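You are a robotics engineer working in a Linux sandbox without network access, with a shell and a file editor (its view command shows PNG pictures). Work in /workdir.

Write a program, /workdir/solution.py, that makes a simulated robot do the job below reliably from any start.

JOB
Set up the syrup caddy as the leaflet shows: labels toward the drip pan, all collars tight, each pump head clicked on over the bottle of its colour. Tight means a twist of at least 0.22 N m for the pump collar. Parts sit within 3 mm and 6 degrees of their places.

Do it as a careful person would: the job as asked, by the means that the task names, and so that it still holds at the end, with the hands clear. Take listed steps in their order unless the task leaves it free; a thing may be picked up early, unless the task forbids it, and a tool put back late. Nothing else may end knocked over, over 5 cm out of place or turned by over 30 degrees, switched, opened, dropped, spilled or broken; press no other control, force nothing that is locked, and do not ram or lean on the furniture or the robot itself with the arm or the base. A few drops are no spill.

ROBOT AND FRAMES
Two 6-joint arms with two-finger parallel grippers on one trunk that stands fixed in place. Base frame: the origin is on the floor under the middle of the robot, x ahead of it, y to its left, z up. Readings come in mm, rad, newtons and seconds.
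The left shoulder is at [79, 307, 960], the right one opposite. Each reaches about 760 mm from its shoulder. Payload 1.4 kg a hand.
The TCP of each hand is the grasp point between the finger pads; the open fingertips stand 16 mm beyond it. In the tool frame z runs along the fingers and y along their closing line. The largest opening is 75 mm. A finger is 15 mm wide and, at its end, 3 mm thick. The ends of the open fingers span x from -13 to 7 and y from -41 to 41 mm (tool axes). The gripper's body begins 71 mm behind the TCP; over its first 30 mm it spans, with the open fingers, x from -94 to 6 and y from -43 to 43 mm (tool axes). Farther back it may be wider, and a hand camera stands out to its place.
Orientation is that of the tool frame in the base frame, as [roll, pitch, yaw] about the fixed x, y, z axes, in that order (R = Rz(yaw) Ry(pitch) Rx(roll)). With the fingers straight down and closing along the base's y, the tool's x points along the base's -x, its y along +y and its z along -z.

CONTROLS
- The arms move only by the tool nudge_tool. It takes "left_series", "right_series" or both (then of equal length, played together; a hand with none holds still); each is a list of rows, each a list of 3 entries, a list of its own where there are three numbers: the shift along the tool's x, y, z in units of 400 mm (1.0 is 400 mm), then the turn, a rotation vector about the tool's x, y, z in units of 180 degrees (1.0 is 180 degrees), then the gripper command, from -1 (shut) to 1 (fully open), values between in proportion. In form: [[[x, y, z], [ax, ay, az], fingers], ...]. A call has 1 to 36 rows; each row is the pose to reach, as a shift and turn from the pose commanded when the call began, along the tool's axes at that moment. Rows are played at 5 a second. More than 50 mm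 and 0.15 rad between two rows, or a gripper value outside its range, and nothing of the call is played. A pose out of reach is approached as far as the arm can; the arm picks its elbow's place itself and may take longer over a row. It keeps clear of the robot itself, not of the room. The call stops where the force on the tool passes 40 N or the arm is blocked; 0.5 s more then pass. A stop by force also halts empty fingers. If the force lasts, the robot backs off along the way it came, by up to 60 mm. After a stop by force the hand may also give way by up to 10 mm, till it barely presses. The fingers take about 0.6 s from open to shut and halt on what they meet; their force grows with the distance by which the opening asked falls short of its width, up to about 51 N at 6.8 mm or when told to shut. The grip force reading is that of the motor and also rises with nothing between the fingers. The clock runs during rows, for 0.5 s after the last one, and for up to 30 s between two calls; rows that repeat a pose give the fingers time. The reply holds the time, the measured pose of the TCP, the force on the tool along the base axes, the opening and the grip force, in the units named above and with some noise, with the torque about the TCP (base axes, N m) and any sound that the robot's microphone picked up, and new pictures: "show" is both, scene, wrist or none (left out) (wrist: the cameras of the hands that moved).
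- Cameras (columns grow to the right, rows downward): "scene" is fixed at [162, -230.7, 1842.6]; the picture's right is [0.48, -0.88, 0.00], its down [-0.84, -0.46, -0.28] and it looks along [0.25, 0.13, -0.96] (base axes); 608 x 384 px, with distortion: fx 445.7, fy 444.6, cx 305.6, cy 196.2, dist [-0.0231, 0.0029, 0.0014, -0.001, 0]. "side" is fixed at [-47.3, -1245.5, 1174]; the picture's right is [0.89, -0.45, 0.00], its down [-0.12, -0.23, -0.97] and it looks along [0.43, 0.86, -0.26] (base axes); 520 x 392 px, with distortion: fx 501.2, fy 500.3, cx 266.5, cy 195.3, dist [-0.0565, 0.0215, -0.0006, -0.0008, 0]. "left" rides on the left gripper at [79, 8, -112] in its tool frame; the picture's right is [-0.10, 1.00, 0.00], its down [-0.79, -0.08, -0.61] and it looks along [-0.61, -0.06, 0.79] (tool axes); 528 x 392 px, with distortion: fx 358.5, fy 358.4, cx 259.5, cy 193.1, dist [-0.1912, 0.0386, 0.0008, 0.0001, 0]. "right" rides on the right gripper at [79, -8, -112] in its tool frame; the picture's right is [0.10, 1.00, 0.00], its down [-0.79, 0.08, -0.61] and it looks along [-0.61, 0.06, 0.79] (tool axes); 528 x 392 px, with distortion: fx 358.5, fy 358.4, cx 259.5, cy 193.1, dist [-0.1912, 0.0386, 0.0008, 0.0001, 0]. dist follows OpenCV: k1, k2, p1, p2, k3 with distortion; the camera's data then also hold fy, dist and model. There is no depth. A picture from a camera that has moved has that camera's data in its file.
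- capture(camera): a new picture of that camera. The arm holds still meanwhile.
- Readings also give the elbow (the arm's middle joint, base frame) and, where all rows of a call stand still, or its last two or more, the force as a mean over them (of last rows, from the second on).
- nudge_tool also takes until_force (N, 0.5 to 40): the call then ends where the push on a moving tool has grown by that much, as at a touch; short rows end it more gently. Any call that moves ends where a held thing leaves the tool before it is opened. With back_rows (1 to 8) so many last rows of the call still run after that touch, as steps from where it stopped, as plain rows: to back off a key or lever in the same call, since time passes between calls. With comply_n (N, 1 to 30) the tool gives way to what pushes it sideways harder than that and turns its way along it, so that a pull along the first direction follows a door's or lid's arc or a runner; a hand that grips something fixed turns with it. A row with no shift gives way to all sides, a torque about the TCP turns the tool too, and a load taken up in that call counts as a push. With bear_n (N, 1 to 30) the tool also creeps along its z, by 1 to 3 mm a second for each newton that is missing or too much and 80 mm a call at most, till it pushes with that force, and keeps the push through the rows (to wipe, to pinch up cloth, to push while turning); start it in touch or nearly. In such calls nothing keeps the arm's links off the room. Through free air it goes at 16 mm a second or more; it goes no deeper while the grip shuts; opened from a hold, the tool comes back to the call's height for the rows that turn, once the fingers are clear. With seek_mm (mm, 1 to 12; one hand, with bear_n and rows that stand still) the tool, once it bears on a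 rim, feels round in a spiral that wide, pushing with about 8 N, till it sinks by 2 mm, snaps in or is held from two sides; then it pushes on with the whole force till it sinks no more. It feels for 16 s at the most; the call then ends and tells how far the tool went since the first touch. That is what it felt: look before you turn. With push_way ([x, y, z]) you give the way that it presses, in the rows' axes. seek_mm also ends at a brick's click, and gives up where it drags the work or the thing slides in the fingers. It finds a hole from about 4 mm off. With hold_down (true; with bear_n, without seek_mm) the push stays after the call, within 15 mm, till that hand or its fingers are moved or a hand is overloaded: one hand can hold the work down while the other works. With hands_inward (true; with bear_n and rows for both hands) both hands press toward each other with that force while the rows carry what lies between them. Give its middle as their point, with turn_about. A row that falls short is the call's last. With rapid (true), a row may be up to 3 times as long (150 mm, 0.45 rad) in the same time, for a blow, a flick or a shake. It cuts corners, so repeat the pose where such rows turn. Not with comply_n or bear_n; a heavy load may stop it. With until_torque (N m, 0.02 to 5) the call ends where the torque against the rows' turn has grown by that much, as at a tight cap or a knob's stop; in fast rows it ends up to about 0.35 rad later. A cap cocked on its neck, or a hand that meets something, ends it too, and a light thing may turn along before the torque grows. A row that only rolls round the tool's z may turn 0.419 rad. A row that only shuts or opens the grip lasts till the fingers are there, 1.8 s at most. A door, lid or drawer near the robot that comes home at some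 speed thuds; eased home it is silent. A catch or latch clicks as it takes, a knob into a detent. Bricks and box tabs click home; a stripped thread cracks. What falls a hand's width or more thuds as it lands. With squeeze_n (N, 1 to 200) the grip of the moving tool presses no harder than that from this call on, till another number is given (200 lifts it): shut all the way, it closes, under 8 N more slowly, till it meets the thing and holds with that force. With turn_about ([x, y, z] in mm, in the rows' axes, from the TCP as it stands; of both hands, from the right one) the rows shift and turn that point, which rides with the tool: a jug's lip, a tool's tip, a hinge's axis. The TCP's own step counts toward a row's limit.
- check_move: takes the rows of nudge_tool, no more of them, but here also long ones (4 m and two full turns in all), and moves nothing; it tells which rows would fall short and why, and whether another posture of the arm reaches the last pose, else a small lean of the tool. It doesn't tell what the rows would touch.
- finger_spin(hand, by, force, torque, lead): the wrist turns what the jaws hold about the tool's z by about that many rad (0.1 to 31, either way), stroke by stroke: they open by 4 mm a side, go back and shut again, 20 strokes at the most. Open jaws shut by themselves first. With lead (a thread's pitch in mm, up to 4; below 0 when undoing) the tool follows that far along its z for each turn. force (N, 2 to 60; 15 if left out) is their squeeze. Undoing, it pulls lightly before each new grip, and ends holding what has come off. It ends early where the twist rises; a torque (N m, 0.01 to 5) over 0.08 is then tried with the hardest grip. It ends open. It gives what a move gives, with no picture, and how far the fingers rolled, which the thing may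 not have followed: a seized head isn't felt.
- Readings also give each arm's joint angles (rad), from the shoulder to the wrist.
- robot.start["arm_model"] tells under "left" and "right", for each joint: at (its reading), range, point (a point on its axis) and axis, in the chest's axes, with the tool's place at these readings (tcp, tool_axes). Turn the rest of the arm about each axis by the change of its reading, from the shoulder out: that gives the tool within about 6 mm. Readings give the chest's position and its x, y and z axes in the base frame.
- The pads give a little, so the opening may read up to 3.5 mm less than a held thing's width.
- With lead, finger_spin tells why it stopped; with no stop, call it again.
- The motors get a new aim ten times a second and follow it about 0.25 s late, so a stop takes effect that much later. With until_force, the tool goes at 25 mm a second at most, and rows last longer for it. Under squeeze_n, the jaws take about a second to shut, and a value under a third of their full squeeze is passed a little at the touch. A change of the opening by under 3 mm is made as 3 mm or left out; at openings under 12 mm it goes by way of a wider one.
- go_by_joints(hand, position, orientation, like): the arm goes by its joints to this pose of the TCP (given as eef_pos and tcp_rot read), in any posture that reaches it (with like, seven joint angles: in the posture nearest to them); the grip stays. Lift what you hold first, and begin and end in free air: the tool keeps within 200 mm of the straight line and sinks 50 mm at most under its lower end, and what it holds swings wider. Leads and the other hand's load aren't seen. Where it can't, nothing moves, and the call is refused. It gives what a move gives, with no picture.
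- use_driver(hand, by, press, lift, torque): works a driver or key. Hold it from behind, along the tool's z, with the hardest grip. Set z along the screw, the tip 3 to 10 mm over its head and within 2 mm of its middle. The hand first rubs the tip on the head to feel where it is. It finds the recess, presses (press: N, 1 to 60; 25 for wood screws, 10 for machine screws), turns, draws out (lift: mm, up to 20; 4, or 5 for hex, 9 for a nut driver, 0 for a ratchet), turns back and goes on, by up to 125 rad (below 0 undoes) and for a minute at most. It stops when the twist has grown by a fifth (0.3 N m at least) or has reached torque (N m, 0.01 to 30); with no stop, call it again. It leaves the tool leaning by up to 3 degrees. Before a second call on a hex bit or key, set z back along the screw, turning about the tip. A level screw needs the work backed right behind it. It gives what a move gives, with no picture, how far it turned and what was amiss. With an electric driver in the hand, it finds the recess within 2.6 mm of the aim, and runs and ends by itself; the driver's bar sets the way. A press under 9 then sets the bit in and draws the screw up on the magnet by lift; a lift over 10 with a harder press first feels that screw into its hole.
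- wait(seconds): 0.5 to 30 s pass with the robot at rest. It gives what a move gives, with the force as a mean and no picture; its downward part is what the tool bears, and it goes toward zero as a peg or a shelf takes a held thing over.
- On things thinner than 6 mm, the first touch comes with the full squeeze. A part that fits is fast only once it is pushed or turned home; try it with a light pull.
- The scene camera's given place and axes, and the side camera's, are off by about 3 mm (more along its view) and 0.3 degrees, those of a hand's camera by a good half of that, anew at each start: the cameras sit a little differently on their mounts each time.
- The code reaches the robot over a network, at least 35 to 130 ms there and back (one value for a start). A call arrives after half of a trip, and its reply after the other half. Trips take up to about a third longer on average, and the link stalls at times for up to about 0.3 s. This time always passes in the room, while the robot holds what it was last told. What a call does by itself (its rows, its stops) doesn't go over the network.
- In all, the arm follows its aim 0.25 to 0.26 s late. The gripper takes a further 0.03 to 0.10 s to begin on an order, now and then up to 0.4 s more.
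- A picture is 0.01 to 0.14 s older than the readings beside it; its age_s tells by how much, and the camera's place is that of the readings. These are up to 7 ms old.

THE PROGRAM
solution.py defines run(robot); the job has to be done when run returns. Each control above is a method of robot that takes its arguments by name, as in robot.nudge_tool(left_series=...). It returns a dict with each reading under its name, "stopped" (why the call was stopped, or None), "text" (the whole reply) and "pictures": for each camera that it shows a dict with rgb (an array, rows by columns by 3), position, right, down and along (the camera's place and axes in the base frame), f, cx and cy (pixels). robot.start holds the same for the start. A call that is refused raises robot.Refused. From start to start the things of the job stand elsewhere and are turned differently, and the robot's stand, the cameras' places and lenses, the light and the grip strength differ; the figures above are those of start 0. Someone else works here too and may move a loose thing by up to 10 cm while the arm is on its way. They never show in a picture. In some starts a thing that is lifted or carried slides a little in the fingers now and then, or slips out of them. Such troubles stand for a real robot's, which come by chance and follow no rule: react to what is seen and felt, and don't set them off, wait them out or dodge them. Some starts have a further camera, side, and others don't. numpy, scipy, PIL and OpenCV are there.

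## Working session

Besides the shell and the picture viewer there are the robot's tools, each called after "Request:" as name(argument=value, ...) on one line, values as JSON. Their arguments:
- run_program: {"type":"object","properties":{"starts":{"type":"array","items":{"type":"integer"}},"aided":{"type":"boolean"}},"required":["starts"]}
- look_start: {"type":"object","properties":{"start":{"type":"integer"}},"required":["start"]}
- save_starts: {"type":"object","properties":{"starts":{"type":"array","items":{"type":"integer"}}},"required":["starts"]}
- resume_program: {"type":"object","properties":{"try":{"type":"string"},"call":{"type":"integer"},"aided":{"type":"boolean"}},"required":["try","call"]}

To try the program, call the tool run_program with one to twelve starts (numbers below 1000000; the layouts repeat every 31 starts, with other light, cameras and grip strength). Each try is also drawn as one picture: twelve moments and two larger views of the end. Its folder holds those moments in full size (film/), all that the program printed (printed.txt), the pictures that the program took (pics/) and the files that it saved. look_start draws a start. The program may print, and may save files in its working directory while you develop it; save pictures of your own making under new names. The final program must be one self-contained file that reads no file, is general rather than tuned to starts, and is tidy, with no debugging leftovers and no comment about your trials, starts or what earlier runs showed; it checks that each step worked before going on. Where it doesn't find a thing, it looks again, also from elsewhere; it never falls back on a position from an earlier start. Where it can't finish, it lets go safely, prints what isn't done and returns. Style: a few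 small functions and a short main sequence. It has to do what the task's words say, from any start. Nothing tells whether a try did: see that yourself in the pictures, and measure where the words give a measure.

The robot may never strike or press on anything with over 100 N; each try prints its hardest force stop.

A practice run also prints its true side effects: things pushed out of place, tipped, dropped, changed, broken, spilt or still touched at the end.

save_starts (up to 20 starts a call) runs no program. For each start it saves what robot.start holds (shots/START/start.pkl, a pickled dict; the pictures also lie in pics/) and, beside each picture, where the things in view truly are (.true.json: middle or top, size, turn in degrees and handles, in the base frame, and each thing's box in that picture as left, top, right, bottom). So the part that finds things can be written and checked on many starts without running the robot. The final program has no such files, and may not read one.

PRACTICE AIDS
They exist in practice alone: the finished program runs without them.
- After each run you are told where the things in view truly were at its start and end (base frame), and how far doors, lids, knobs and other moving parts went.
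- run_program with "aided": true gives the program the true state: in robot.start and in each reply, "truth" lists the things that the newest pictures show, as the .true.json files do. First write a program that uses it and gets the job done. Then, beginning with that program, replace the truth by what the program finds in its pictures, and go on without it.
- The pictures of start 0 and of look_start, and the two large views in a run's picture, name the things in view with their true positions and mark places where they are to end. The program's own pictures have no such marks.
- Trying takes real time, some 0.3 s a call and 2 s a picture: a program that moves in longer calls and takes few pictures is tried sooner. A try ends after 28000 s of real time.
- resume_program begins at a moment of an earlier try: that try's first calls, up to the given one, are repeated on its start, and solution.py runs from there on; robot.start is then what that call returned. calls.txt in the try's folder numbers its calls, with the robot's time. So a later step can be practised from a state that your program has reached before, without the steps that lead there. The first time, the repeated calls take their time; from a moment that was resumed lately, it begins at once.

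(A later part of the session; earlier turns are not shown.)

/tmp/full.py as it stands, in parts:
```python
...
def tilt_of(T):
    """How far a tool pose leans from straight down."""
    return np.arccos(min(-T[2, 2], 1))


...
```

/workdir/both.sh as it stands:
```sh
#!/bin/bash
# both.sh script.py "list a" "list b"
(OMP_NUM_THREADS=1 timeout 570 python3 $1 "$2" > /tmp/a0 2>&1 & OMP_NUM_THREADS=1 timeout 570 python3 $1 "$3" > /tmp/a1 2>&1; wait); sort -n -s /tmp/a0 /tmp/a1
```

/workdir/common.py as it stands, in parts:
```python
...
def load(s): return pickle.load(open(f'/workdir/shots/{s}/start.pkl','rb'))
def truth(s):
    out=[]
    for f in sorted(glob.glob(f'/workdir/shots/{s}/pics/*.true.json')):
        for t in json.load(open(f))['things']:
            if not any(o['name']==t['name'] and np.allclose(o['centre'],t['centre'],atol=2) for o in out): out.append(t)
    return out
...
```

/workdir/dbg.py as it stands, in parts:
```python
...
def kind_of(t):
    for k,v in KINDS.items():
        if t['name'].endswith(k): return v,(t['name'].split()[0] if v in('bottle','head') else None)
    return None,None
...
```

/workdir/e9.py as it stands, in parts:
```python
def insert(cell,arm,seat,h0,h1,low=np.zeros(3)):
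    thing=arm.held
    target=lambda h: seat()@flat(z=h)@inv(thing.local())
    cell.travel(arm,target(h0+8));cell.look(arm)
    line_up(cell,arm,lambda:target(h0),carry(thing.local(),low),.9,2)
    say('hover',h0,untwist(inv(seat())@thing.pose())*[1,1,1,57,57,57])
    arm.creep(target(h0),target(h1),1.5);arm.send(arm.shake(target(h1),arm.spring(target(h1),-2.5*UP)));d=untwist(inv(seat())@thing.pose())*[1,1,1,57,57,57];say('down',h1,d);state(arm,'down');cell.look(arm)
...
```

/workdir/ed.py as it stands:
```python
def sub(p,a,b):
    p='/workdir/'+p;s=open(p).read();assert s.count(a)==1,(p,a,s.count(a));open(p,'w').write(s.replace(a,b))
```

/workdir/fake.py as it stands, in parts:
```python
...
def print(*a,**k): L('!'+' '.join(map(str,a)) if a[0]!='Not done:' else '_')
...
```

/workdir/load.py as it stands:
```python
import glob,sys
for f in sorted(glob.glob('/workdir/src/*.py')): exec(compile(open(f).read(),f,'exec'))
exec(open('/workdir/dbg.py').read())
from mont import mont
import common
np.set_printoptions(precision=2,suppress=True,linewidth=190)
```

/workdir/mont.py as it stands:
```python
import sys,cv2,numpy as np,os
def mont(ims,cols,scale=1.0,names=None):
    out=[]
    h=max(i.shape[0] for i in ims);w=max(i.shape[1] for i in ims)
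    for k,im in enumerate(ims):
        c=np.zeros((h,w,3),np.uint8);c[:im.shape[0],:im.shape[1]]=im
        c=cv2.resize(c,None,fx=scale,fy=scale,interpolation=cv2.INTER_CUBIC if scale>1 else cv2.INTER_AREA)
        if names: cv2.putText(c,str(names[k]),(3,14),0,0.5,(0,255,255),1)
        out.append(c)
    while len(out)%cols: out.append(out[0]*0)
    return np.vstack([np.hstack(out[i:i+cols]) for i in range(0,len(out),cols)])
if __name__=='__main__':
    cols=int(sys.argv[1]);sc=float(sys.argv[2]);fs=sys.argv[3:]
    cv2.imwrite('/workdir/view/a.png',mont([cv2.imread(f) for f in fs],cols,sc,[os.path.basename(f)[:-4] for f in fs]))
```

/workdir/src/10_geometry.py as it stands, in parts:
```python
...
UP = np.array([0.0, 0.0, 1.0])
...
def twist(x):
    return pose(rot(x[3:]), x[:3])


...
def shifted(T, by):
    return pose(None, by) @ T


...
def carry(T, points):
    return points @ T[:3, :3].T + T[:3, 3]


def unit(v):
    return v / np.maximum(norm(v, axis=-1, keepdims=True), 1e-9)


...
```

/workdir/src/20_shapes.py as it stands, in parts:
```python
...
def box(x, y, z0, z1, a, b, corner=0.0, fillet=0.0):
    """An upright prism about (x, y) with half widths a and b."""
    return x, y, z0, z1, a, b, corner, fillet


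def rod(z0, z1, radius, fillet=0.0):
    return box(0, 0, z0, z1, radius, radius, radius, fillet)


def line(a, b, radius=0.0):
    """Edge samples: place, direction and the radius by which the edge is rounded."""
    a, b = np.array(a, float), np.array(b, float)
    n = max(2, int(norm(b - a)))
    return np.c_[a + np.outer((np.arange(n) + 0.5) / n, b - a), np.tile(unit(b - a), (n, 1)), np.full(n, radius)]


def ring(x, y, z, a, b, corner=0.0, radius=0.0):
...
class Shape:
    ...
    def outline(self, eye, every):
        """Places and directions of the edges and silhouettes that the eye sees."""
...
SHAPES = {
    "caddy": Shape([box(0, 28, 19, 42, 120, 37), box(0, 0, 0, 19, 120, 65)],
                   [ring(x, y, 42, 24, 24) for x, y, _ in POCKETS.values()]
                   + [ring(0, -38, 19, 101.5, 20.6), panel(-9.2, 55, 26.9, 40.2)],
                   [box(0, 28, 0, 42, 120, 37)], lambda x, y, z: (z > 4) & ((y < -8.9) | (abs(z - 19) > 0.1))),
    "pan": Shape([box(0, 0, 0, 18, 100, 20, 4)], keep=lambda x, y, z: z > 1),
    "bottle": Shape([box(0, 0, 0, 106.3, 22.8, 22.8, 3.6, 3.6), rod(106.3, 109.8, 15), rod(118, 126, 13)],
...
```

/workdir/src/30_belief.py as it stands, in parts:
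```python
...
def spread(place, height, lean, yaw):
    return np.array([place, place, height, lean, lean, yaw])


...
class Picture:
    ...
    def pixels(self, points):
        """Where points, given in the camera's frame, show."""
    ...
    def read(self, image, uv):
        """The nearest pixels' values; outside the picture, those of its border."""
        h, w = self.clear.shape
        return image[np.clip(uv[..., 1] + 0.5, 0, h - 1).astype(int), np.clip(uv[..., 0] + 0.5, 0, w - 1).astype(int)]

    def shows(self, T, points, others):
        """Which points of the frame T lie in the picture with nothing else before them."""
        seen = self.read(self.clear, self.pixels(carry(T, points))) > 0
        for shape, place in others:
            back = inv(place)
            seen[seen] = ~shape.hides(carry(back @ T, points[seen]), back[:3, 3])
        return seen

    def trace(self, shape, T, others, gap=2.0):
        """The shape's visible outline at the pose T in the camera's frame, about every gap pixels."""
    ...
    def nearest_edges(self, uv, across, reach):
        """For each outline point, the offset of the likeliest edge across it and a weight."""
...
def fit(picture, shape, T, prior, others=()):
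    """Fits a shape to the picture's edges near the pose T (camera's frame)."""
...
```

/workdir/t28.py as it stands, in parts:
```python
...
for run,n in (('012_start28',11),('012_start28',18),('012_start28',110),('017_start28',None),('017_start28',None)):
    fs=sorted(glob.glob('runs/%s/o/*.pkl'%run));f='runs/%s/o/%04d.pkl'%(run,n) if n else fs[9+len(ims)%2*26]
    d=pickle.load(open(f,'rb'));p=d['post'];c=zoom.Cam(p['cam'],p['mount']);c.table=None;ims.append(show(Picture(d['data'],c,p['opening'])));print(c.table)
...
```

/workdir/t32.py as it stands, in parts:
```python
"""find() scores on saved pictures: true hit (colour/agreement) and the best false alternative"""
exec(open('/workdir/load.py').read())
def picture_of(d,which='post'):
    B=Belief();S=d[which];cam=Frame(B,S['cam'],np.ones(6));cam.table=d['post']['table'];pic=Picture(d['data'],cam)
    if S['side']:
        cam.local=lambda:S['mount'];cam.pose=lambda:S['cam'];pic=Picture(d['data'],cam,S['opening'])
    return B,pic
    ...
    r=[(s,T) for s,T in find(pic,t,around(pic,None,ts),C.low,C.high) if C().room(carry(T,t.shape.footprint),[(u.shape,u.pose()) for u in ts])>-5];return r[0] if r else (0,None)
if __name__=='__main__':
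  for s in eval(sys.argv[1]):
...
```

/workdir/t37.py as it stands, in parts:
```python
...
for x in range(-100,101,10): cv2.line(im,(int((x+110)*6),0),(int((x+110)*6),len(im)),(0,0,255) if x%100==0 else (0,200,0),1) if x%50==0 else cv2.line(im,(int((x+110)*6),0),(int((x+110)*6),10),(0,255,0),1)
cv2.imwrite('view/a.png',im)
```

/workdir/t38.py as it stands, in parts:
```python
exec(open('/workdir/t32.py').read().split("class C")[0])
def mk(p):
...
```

```bash
cd /workdir && cat > /tmp/p.py <<'E'
import sys;sys.path.insert(0,'/workdir')
from ed import sub
sub('src/20_shapes.py','''Shape([box(0, 0, 0, 18, 100, 20, 4)], keep=lambda x, y, z: z > 1),''','''Shape([box(0, 0, 0, 18, 100.2, 20, 6)],
                 [line((x + d, -16, 17.7), (x + d, 16, 17.7)) for x in range(-88, 89, 11) for d in (-1.6, 1.6)],
                 keep=lambda x, y, z: z > 1),''')
E
python3 /tmp/p.py
cat > show.py <<'E'
"""show.py run_start n n n ... : overlays redrawn large (post belief)"""
exec(open('/workdir/t32.py').read().split("class C")[0])
def redraw(f,k=2,crop=None):
    d=pickle.load(open(f,'rb'));B,pic=picture_of(d);S=d['post']
    im=cv2.resize(np.ascontiguousarray(pic.data['rgb'][...,::-1]),None,fx=k,fy=k,interpolation=cv2.INTER_CUBIC)
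    im=(255*(im/255.)**.8).astype(np.uint8)
    back=inv(S['cam']);al=[(SHAPES[t[0]],back@t[2]) for t in S['things']]
    for i,t in enumerate(S['things']):
        uv=pic.trace(*al[i],al[:i]+al[i+1:],5)[0]
        for u,v in uv: cv2.circle(im,(int((u+.5)*k),int((v+.5)*k)),1,(0,255,0),-1)
        if len(uv) and t[4] is not None: cv2.putText(im,'%.2f'%t[4],tuple(int(a) for a in uv.mean(0)*k),0,.5,(0,255,255),1)
    cv2.putText(im,f[5:-4],(5,len(im)-8),0,.5,(255,255,255),1)
    return im[:int(320*k)] if S['side'] and 0 else im
if __name__=='__main__':
    ims=[];run_=None
    for a in sys.argv[1:]:
        if '_' in a: run_=a
        else: ims.append(cv2.resize(redraw('runs/%s/o/%04d.pkl'%(run_,int(a))),(880,653),interpolation=cv2.INTER_AREA))
    if len(ims)%2: ims.append(ims[0]*0)
    cv2.imwrite('view/a.png',np.vstack([np.hstack(ims[i:i+2]) for i in range(0,len(ims),2)]))
E
python3 show.py 019_start5 209 215 225 294
```

```text
(no output)
```

View /workdir/view/a.png

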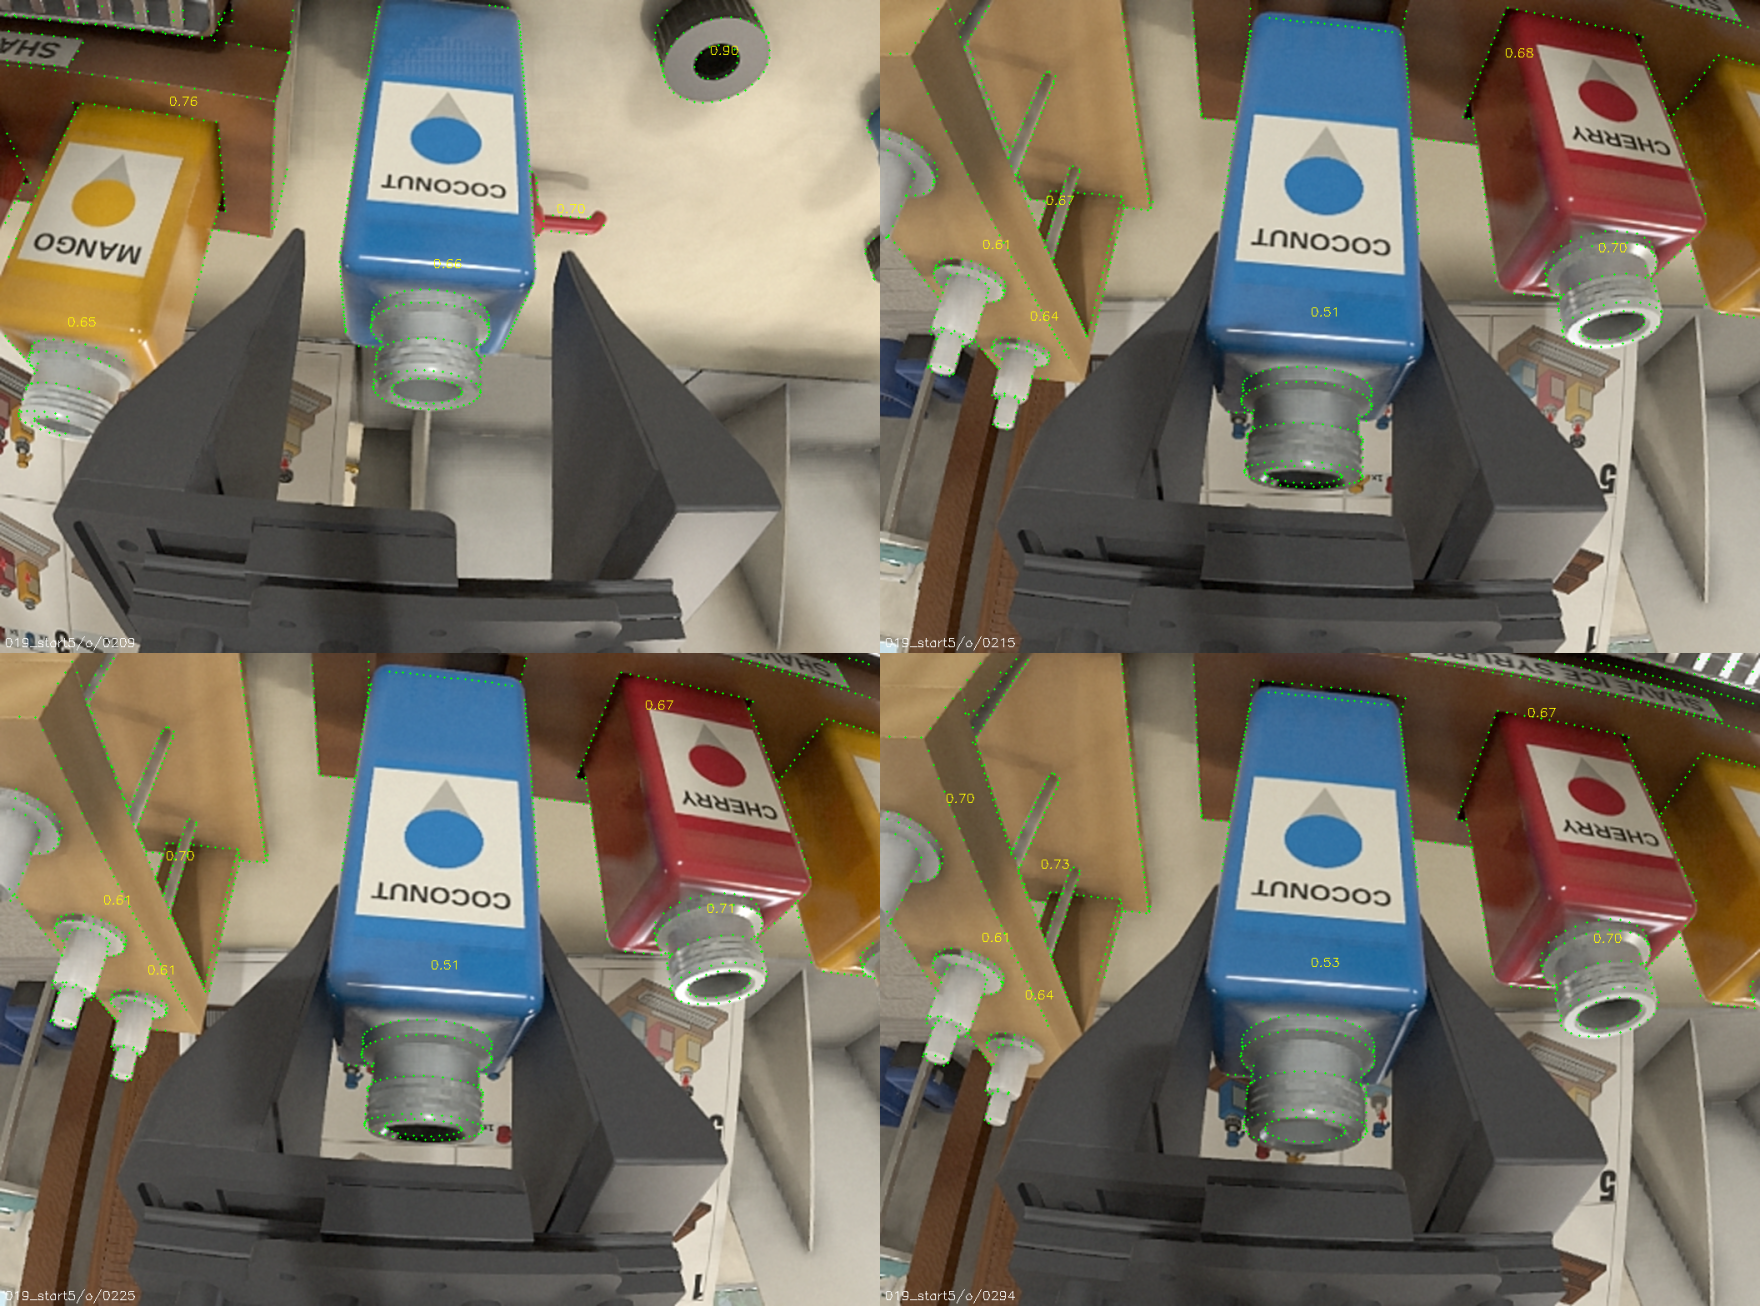

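```bash
cd /workdir && cat > t39.py <<'E'
"""error of held parts in the camera-ish frame, relative to the seat's parent error"""
exec(open('/workdir/load.py').read())
import collections
R=collections.defaultdict(list)
def err(t,tr):
    k,c,T=t[:3];cs=[x for x in tr if kind_of(x)==(k,c) and 'size' in x]
    if not cs: return None
    m=carry(T,np.array([0,-14.5*(k=='head'),{'pump':67}.get(k,SHAPES[k].middle[2])]));x=min(cs,key=lambda x:norm(x['centre']-m))
    return m-x['centre'] if norm(m-x['centre'])<25 else None
for f in sorted(glob.glob('runs/%s_start*/o/*.pkl'%sys.argv[1])):
    d=pickle.load(open(f,'rb'));S=d['post'];h=[t for t in S['things'] if t[3]]
    if not h or h[0][4] is None: continue
    e=err(h[0],d['truth']);es=[err(t,d['truth']) for t in S['things'] if not t[3] and (t[4] or 0)>.5 and t[0] not in('rack','pan')];es=[x for x in es if x is not None]
    if e is None or not es: continue
    p=[t for t in d['pre']['things'] if t[3]][0];e0=err(p,d['truth'])
    ahead=unit(np.r_[-S['tool'][:2,0],0]);A=np.array([ahead,np.cross(UP,ahead),UP])
    R[h[0][0],h[0][1]].append(np.r_[A@(e-np.median(es,0)),A@(h[0][2][:3,3]-p[2][:3,3]),h[0][4],np.degrees(tilt_of(S['tool']))])
for k,v in R.items():
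    v=np.array(v);print(k,len(v),'err(ahead,left,up) mean',v[:,:3].mean(0),'sd',v[:,:3].std(0),'max',np.abs(v[:,:3]).max(0),'q',v[:,6].mean().round(2),v[:,6].min().round(2))
print([ (t['name'],t['size']) for t in common.truth(3) if 'size' in t][:8])
E
python3 t39.py 019
```

```text
('pan', None) 13 err(ahead,left,up) mean [-0.86  0.68 -1.74] sd [1.98 0.81 1.51] max [4.89 2.02 3.87] q 0.89 0.84
('collar', None) 83 err(ahead,left,up) mean [ 1.34 -0.   -0.31] sd [0.81 0.62 0.66] max [3.36 1.56 2.18] q 0.75 0.58
('bottle', 'yellow') 19 err(ahead,left,up) mean [ 3.38  0.12 -0.98] sd [1.57 0.89 0.66] max [5.87 1.79 2.64] q 0.55 0.47
('bottle', 'red') 22 err(ahead,left,up) mean [ 2.23  0.28 -1.08] sd [1.39 0.5  0.92] max [5.08 1.52 2.49] q 0.52 0.38
('bottle', 'blue') 35 err(ahead,left,up) mean [ 3.41  0.21 -1.42] sd [1.53 0.58 0.99] max [5.22 2.   2.71] q 0.53 0.47
('pump', None) 68 err(ahead,left,up) mean [-0.59 -0.55  0.92] sd [1.55 1.12 0.58] max [4.94 4.95 1.98] q 0.61 0.49
('head', 'yellow') 28 err(ahead,left,up) mean [ 0.09 -0.    0.51] sd [3.55 0.54 1.51] max [18.    1.85  7.69] q 0.74 0.1
('head', 'red') 18 err(ahead,left,up) mean [-0.17  0.03  0.16] sd [0.79 0.63 0.52] max [1.99 1.61 1.08] q 0.77 0.66
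('head', 'blue') 22 err(ahead,left,up) mean [-0.06 -0.14  0.13] sd [0.7  0.69 0.41] max [1.66 1.42 0.82] q 0.78 0.66
[('syrup caddy', [240.0, 130.0, 42.0]), ('yellow syrup bottle', [46.0, 46.0, 126.0]), ('syrup pump', [24.0, 24.0, 134.0]), ('red syrup bottle', [46.0, 46.0, 126.0]), ('syrup pump', [24.0, 24.0, 134.0]), ('blue syrup bottle', [46.0, 46.0, 126.0]), ('syrup pump', [24.0, 24.0, 134.0]), ('steel drip pan', [200.0, 40.0, 18.0])]
```

```bash
cd /workdir && cat > t40.py <<'E'
exec(open('/workdir/t32.py').read().split("class C")[0])
exec(open('/workdir/t39.py').read().split("R=collections.defaultdict(list)")[1].split("for f in")[0])
kind=sys.argv[1];ims=[]
for s in (0,2,3,5,9,13):
  for f in sorted(glob.glob('runs/019_start%d/o/*.pkl'%s))[::-1]:
    d=pickle.load(open(f,'rb'));S=d['post'];h=[t for t in S['things'] if t[3]]
    if not h or h[0][0]!=kind or (s%2==0)==(h[0][1]=='blue') and kind=='bottle': continue
    e=err(h[0],d['truth']);es=[err(t,d['truth']) for t in S['things'] if not t[3] and (t[4] or 0)>.5 and t[0] not in('rack','pan')];es=[x for x in es if x is not None]
    B,pic=picture_of(d);k=2.2;T=inv(S['cam'])@shifted(h[0][2],np.median(es,0)-e)
    im=cv2.resize(np.ascontiguousarray(pic.data['rgb'][...,::-1]),None,fx=k,fy=k,interpolation=cv2.INTER_CUBIC);im=(255*(im/255.)**.7).astype(np.uint8)
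    for P,col in((T,(0,255,0)),(inv(S['cam'])@h[0][2],(255,0,255))):
        for u,v in pic.trace(SHAPES[kind],P,(),7)[0]: cv2.circle(im,(int((u+.5)*k),int((v+.5)*k)),1,col,-1)
    ims.append(im[:int(310*k),int(165*k):int(375*k)]);break
cv2.imwrite('view/a.png',np.vstack([np.hstack(ims[:3]),np.hstack(ims[3:])]))
E
python3 t40.py bottle
```

```text
(no output)
```

View /workdir/view/a.png

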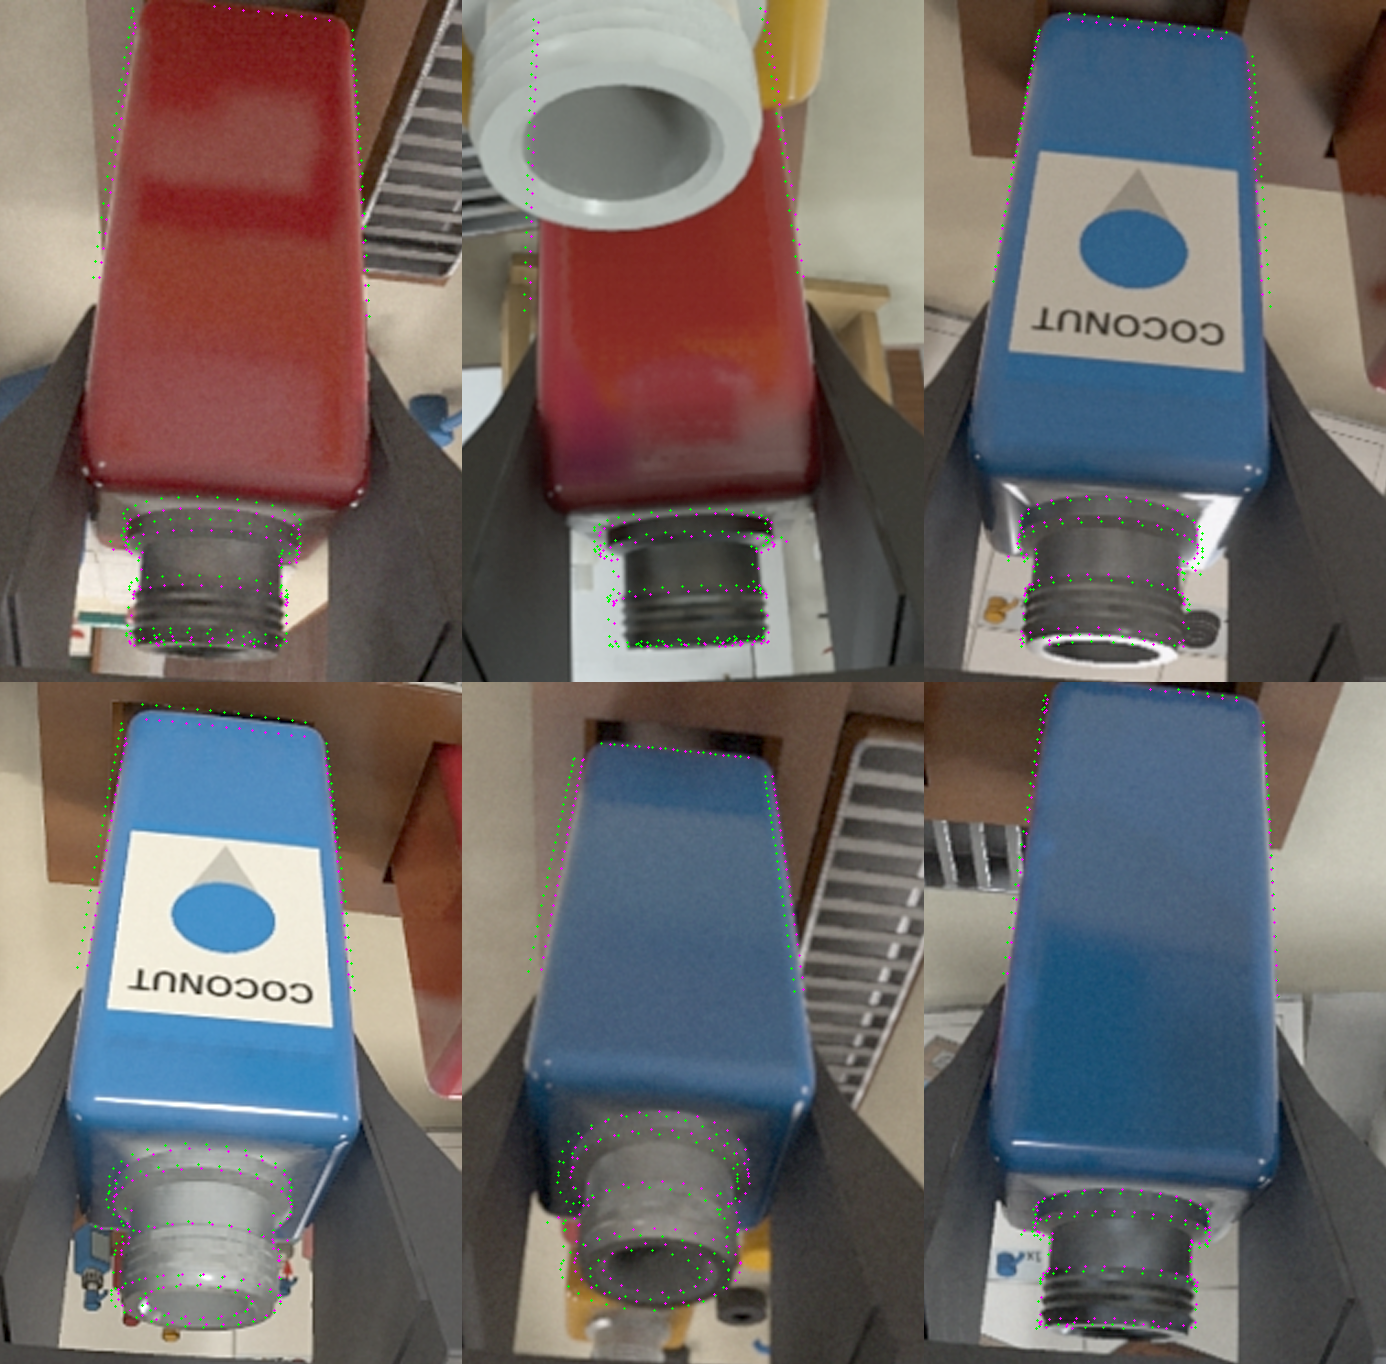

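```bash
cd /workdir && cat > t41.py <<'E'
"""depth bias (percent of distance) of a free fit, for shape variants"""
exec(open('/workdir/t32.py').read().split("class C")[0])
exec(open('/workdir/t39.py').read().split("R=collections.defaultdict(list)")[1].split("for f in")[0])
def gather(kind,n=60):
    D={'held':[],'near':[],'far':[]};fs=sorted(glob.glob('runs/019_start*/o/*.pkl'));np.random.default_rng(0).shuffle(fs)
    for f in fs:
        d=pickle.load(open(f,'rb'));S=d['post']
        if not S['side']: continue
        es=[err(t,d['truth']) for t in S['things'] if not t[3] and (t[4] or 0)>.5 and t[0] not in('rack','pan')];es=[x for x in es if x is not None]
        if len(es)<2: continue
        pic=None
        for t in S['things']:
            if t[0]!=kind or (t[4] or 0)<.4: continue
            e=err(t,d['truth'])
            if e is None: continue
            T=inv(S['cam'])@shifted(t[2],np.median(es,0)-e);dist=norm(carry(T,SHAPES[kind].middle))
            key='held' if t[3] else 'near' if dist<230 else 'far'
            if len(D[key])>=n or not t[3] and t[2][2,3]>745: continue
            pic=pic or picture_of(d)[1];oth=[(SHAPES[u[0]],inv(S['cam'])@u[2]) for u in S['things'] if u is not t]
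            if pic.trace(SHAPES[kind],T,oth)[3]>(.4 if t[3] else .75): D[key].append((pic,T,oth))
        if all(len(v)>=n for v in D.values()): break
    return D
def test(D,sh,name):
    out=name
    for key,L in D.items():
        b=[]
        for pic,T,oth in L:
            r=fit(pic,sh,T,np.diag(spread(3,3,.015,.03)**2),oth);m=carry(T,sh.middle);m2=carry(T@twist(r.twist),sh.middle);eye=inv(T)[:3,3]
            b.append([100*(norm(m2)/norm(m)-1),r.agreement,abs((np.degrees(np.arctan2(eye[1],eye[0]))+45)%90-45)])
        b=np.array(b);face=b[:,2]<15
        out+=' | %s %d face %.1f diag %.1f sd %.1f q%.2f'%(key,len(b),np.median(b[face,0]),np.median(b[~face,0]) if (~face).any() else 0,b[:,0].std(),b[:,1].mean())
    print(out,flush=True)
if sys.argv[1]=='0':
    D=gather('bottle',45)
    for a,r,top in((22.8,3.6,106.3),(22.3,3.6,106.3),(22,3,106.3),(22,2,106.3),(22.5,5,106.3),(23,6,106.3)):
        test(D,Shape([box(0,0,0,top,a,a,r,r),rod(106.3,109.8,15),rod(118,126,13)],[ring(0,0,126,8.5,8.5,8.5),line((0,0,110),(0,0,118),12)],[rod(109,119,12)]),'b %s %s'%(a,r))
else:
    D=gather('collar',45)
    for a,h,i in((17.75,15.5,7.2),(17.5,15.5,7.2),(17.5,16,7.2),(17.3,15.5,7.2),(17.5,15.5,7.5)):
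        test(D,Shape([rod(0,h,a)],[ring(0,0,h,i,i,i)]),'c %s %s %s'%(a,h,i))
E
./both.sh t41.py 0 1
```

```text
b 22.8 3.6 | held 45 face 2.3 diag 0.0 sd 1.0 q0.53 | near 45 face 0.3 diag 0.2 sd 0.5 q0.70 | far 45 face 0.2 diag 0.4 sd 0.4 q0.65
b 22.3 3.6 | held 45 face 1.3 diag 0.0 sd 0.6 q0.58 | near 45 face -0.9 diag -0.3 sd 0.6 q0.69 | far 45 face -0.4 diag -0.4 sd 0.4 q0.65
b 22 3 | held 45 face 0.6 diag 0.0 sd 0.5 q0.58 | near 45 face -1.4 diag -0.1 sd 0.8 q0.69 | far 45 face -0.7 diag -0.4 sd 0.5 q0.65
b 22 2 | held 45 face 1.2 diag 0.0 sd 0.6 q0.57 | near 45 face -1.0 diag 0.2 sd 0.7 q0.69 | far 45 face -0.3 diag -0.0 sd 0.5 q0.65
b 22.5 5 | held 45 face 1.2 diag 0.0 sd 0.6 q0.56 | near 45 face -1.1 diag -0.2 sd 0.6 q0.69 | far 45 face -0.6 diag -0.6 sd 0.5 q0.65
b 23 6 | held 45 face 2.2 diag 0.0 sd 0.8 q0.53 | near 45 face -0.1 diag -0.3 sd 0.6 q0.70 | far 45 face -0.1 diag -0.4 sd 0.4 q0.65
c 17.75 15.5 7.2 | held 45 face 1.0 diag 0.0 sd 0.4 q0.76 | near 45 face 0.7 diag 0.7 sd 0.4 q0.82 | far 45 face 0.2 diag 0.2 sd 0.2 q0.83
c 17.5 15.5 7.2 | held 45 face 0.1 diag 0.0 sd 0.4 q0.76 | near 45 face -0.4 diag -0.3 sd 0.4 q0.82 | far 45 face -0.1 diag -0.1 sd 0.1 q0.84
c 17.5 16 7.2 | held 45 face 1.1 diag 0.0 sd 0.6 q0.74 | near 45 face -0.1 diag -0.0 sd 0.4 q0.81 | far 45 face 0.1 diag 0.0 sd 0.1 q0.84
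c 17.3 15.5 7.2 | held 45 face -0.5 diag 0.0 sd 0.5 q0.76 | near 45 face -1.2 diag -1.1 sd 0.4 q0.82 | far 45 face -0.3 diag -0.3 sd 0.3 q0.84
c 17.5 15.5 7.5 | held 45 face 0.1 diag 0.0 sd 0.4 q0.77 | near 45 face -0.4 diag -0.3 sd 0.4 q0.82 | far 45 face -0.0 diag -0.1 sd 0.1 q0.84
```

```bash
cd /workdir && cat > t42.py <<'E'
exec(open('/workdir/t41.py').read().split("if sys.argv[1]")[0])
D=gather('bottle',60)['held']
# width profile: residual of side edges against height
prof={}
for pic,T,oth in D:
    sh=SHAPES['bottle'];pts,ways=sh.outline(inv(T)[:3,3],1);ok=pic.shows(T,pts,oth)&(np.abs(ways[:,2])>.9)&(np.hypot(*pts[:,:2].T)>20);pts=pts[ok]
    uv=pic.pixels(carry(T,pts));c=pic.pixels(carry(T,pts*[0,0,1]));ac=np.c_[np.sign(uv[:,0]-c[:,0]),0*c[:,0]];o,w=pic.nearest_edges(uv,ac,5)
    for z in range(0,100,12):
        m=(pts[:,2]>z)&(pts[:,2]<=z+12)&(w>.4);L,R_=m&(ac[:,0]<0),m&(ac[:,0]>0)
        if L.sum()>3 and R_.sum()>3: prof.setdefault(z,[]).append((np.median(o[L])+np.median(o[R_]))/2*carry(T,pts[m])[:,2].mean()/358)
print({z:(round(float(np.median(v)),2),len(v)) for z,v in sorted(prof.items())})
for a,r in((22.8,3.6),(22,3),(21.7,3),(22,4.5)):
    sh=Shape([box(0,0,0,106.3,a,a,r,r),rod(106.3,109.8,15),rod(118,126,13)],[ring(0,0,126,8.5,8.5,8.5),line((0,0,110),(0,0,118),12)],[rod(109,119,12)]);b=[]
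    for pic,T,oth in D:
        q=fit(pic,sh,T,np.diag(spread(4,4,.1,.02)**2),oth);ahead=unit(-inv(T)[:3,3]*[1,1,0]);b.append([q.twist[:3]@ahead,q.twist[2],np.degrees(q.twist[3:]@np.cross(UP,ahead)),q.agreement])
    print(a,r,np.median(b,0),np.std(b,0))
E
python3 t42.py
```

```text
{0: (-1.15, 47), 12: (-1.02, 50), 24: (-0.97, 50), 36: (-0.97, 48), 48: (-0.91, 50), 60: (-0.9, 52), 72: (-1.02, 29)}
22.8 3.6 [ 2.51 -1.88  0.8   0.53] [1.78 1.2  1.56 0.04]
22 3 [ 0.73 -0.4   0.09  0.58] [0.96 0.54 0.73 0.04]
21.7 3 [-0.13  0.21 -0.25  0.56] [0.97 0.59 0.87 0.04]
22 4.5 [-0.48  0.12 -0.    0.56] [0.99 0.53 0.64 0.04]
```

```bash
cd /workdir && cat > t43.py <<'E'
exec(open('/workdir/t41.py').read().split("if sys.argv[1]")[0])
G=gather('bottle',30);D=G['held']+G['near']+G['far'][:20]
def mk(p):
    a,r,z0,top,fil,r1,z1,r2,z2,ri,rn,z3=p
    return Shape([box(0,0,z0,top,a,a,r,min(fil,r)),rod(top,z1,r1),rod(z2,z3,r2)],[ring(0,0,z3,ri,ri,ri),line((0,0,110),(0,0,118),rn)],[rod(109,119,rn)])
def quick(pic,sh,T,oth):
    """no search; tight prior"""
    x=np.zeros(6);stiff=np.diag(spread(.5,.5,.004,.015)**-2.);uv,ac,flow,_=pic.trace(sh,T,oth,3);H=np.einsum("na,nai->ni",ac,flow)
    for reach in(3,2,1.5):
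        o,w0=pic.nearest_edges(uv+flow@x,ac,reach);o=o+H@x
        for _ in range(3):
            w=w0/(1+((o-H@x)*3/reach)**2)**2/3;x=np.linalg.solve(H.T@(H*w[:,None])+stiff,H.T@(w*o))
    return np.mean(w0*np.exp(-((o-H@x)/.8)**2))-.004*x@stiff@x
score=lambda p:(lambda sh:np.mean([quick(pic,sh,T,oth) for pic,T,oth in D]))(mk(p))
p=np.array([22,4,0,106.3,3.6,15,109.8,13,118,8.5,12,126.]) if sys.argv[1]=='0' else np.array([22,3,-.5,106,3,15,110,13,118,8.5,12,126.]);best=score(p);print(best)
for scale in(1,.6,.3):
    for i,st in enumerate([.3,.8,.6,.6,.8,.4,.5,.3,.8,.4,.3,.4]):
        for sg in(1,-1):
            moved=False
            while True:
                q=p.copy();q[i]+=sg*st*scale;s=score(q)
                if s>best+2e-4: p,best,moved=q,s,True
                else: break
            if moved: break
    print(p,best,flush=True)
test(G,mk(p),'new')
E
time ./both.sh t43.py 0 1
```

```text
[ 22.6   4.    1.2 106.3   3.6  15.  109.3  13.  118.    8.1  12.3 126. ] 0.33970761037191743
[ 22.6    3.52   1.2  106.3    3.6   15.   109.6   13.   118.     8.1   12.3  126.  ] 0.34154452210733455
[ 22.6    3.52   1.2  106.3    3.6   15.   109.45  13.   118.     8.22  12.3  126.12] 0.3434892576213309
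new | held 30 face 2.2 diag 0.0 sd 0.6 q0.54 | near 30 face -0.1 diag -0.2 sd 0.6 q0.71 | far 30 face -0.1 diag -0.1 sd 0.2 q0.66
[ 22.6   3.    1.3 106.    3.   15.  109.5  13.  118.    8.1  12.3 126. ] 0.3373827953551997
[ 22.6   3.    1.3 106.    3.   15.  109.5  13.  118.    8.1  12.3 126. ] 0.3373827953551997
[ 22.51   3.     1.3  106.36   3.    15.   109.5   13.   118.     8.1   12.3  126.12] 0.34101142188194744
new | held 30 face 2.4 diag 0.0 sd 0.8 q0.55 | near 30 face -0.1 diag -0.0 sd 0.5 q0.71 | far 30 face -0.2 diag -0.0 sd 0.4 q0.66
0.295116518078975
0.30035984826218554
real	0m53.752s
user	1m44.615s
sys	0m0.692s
```

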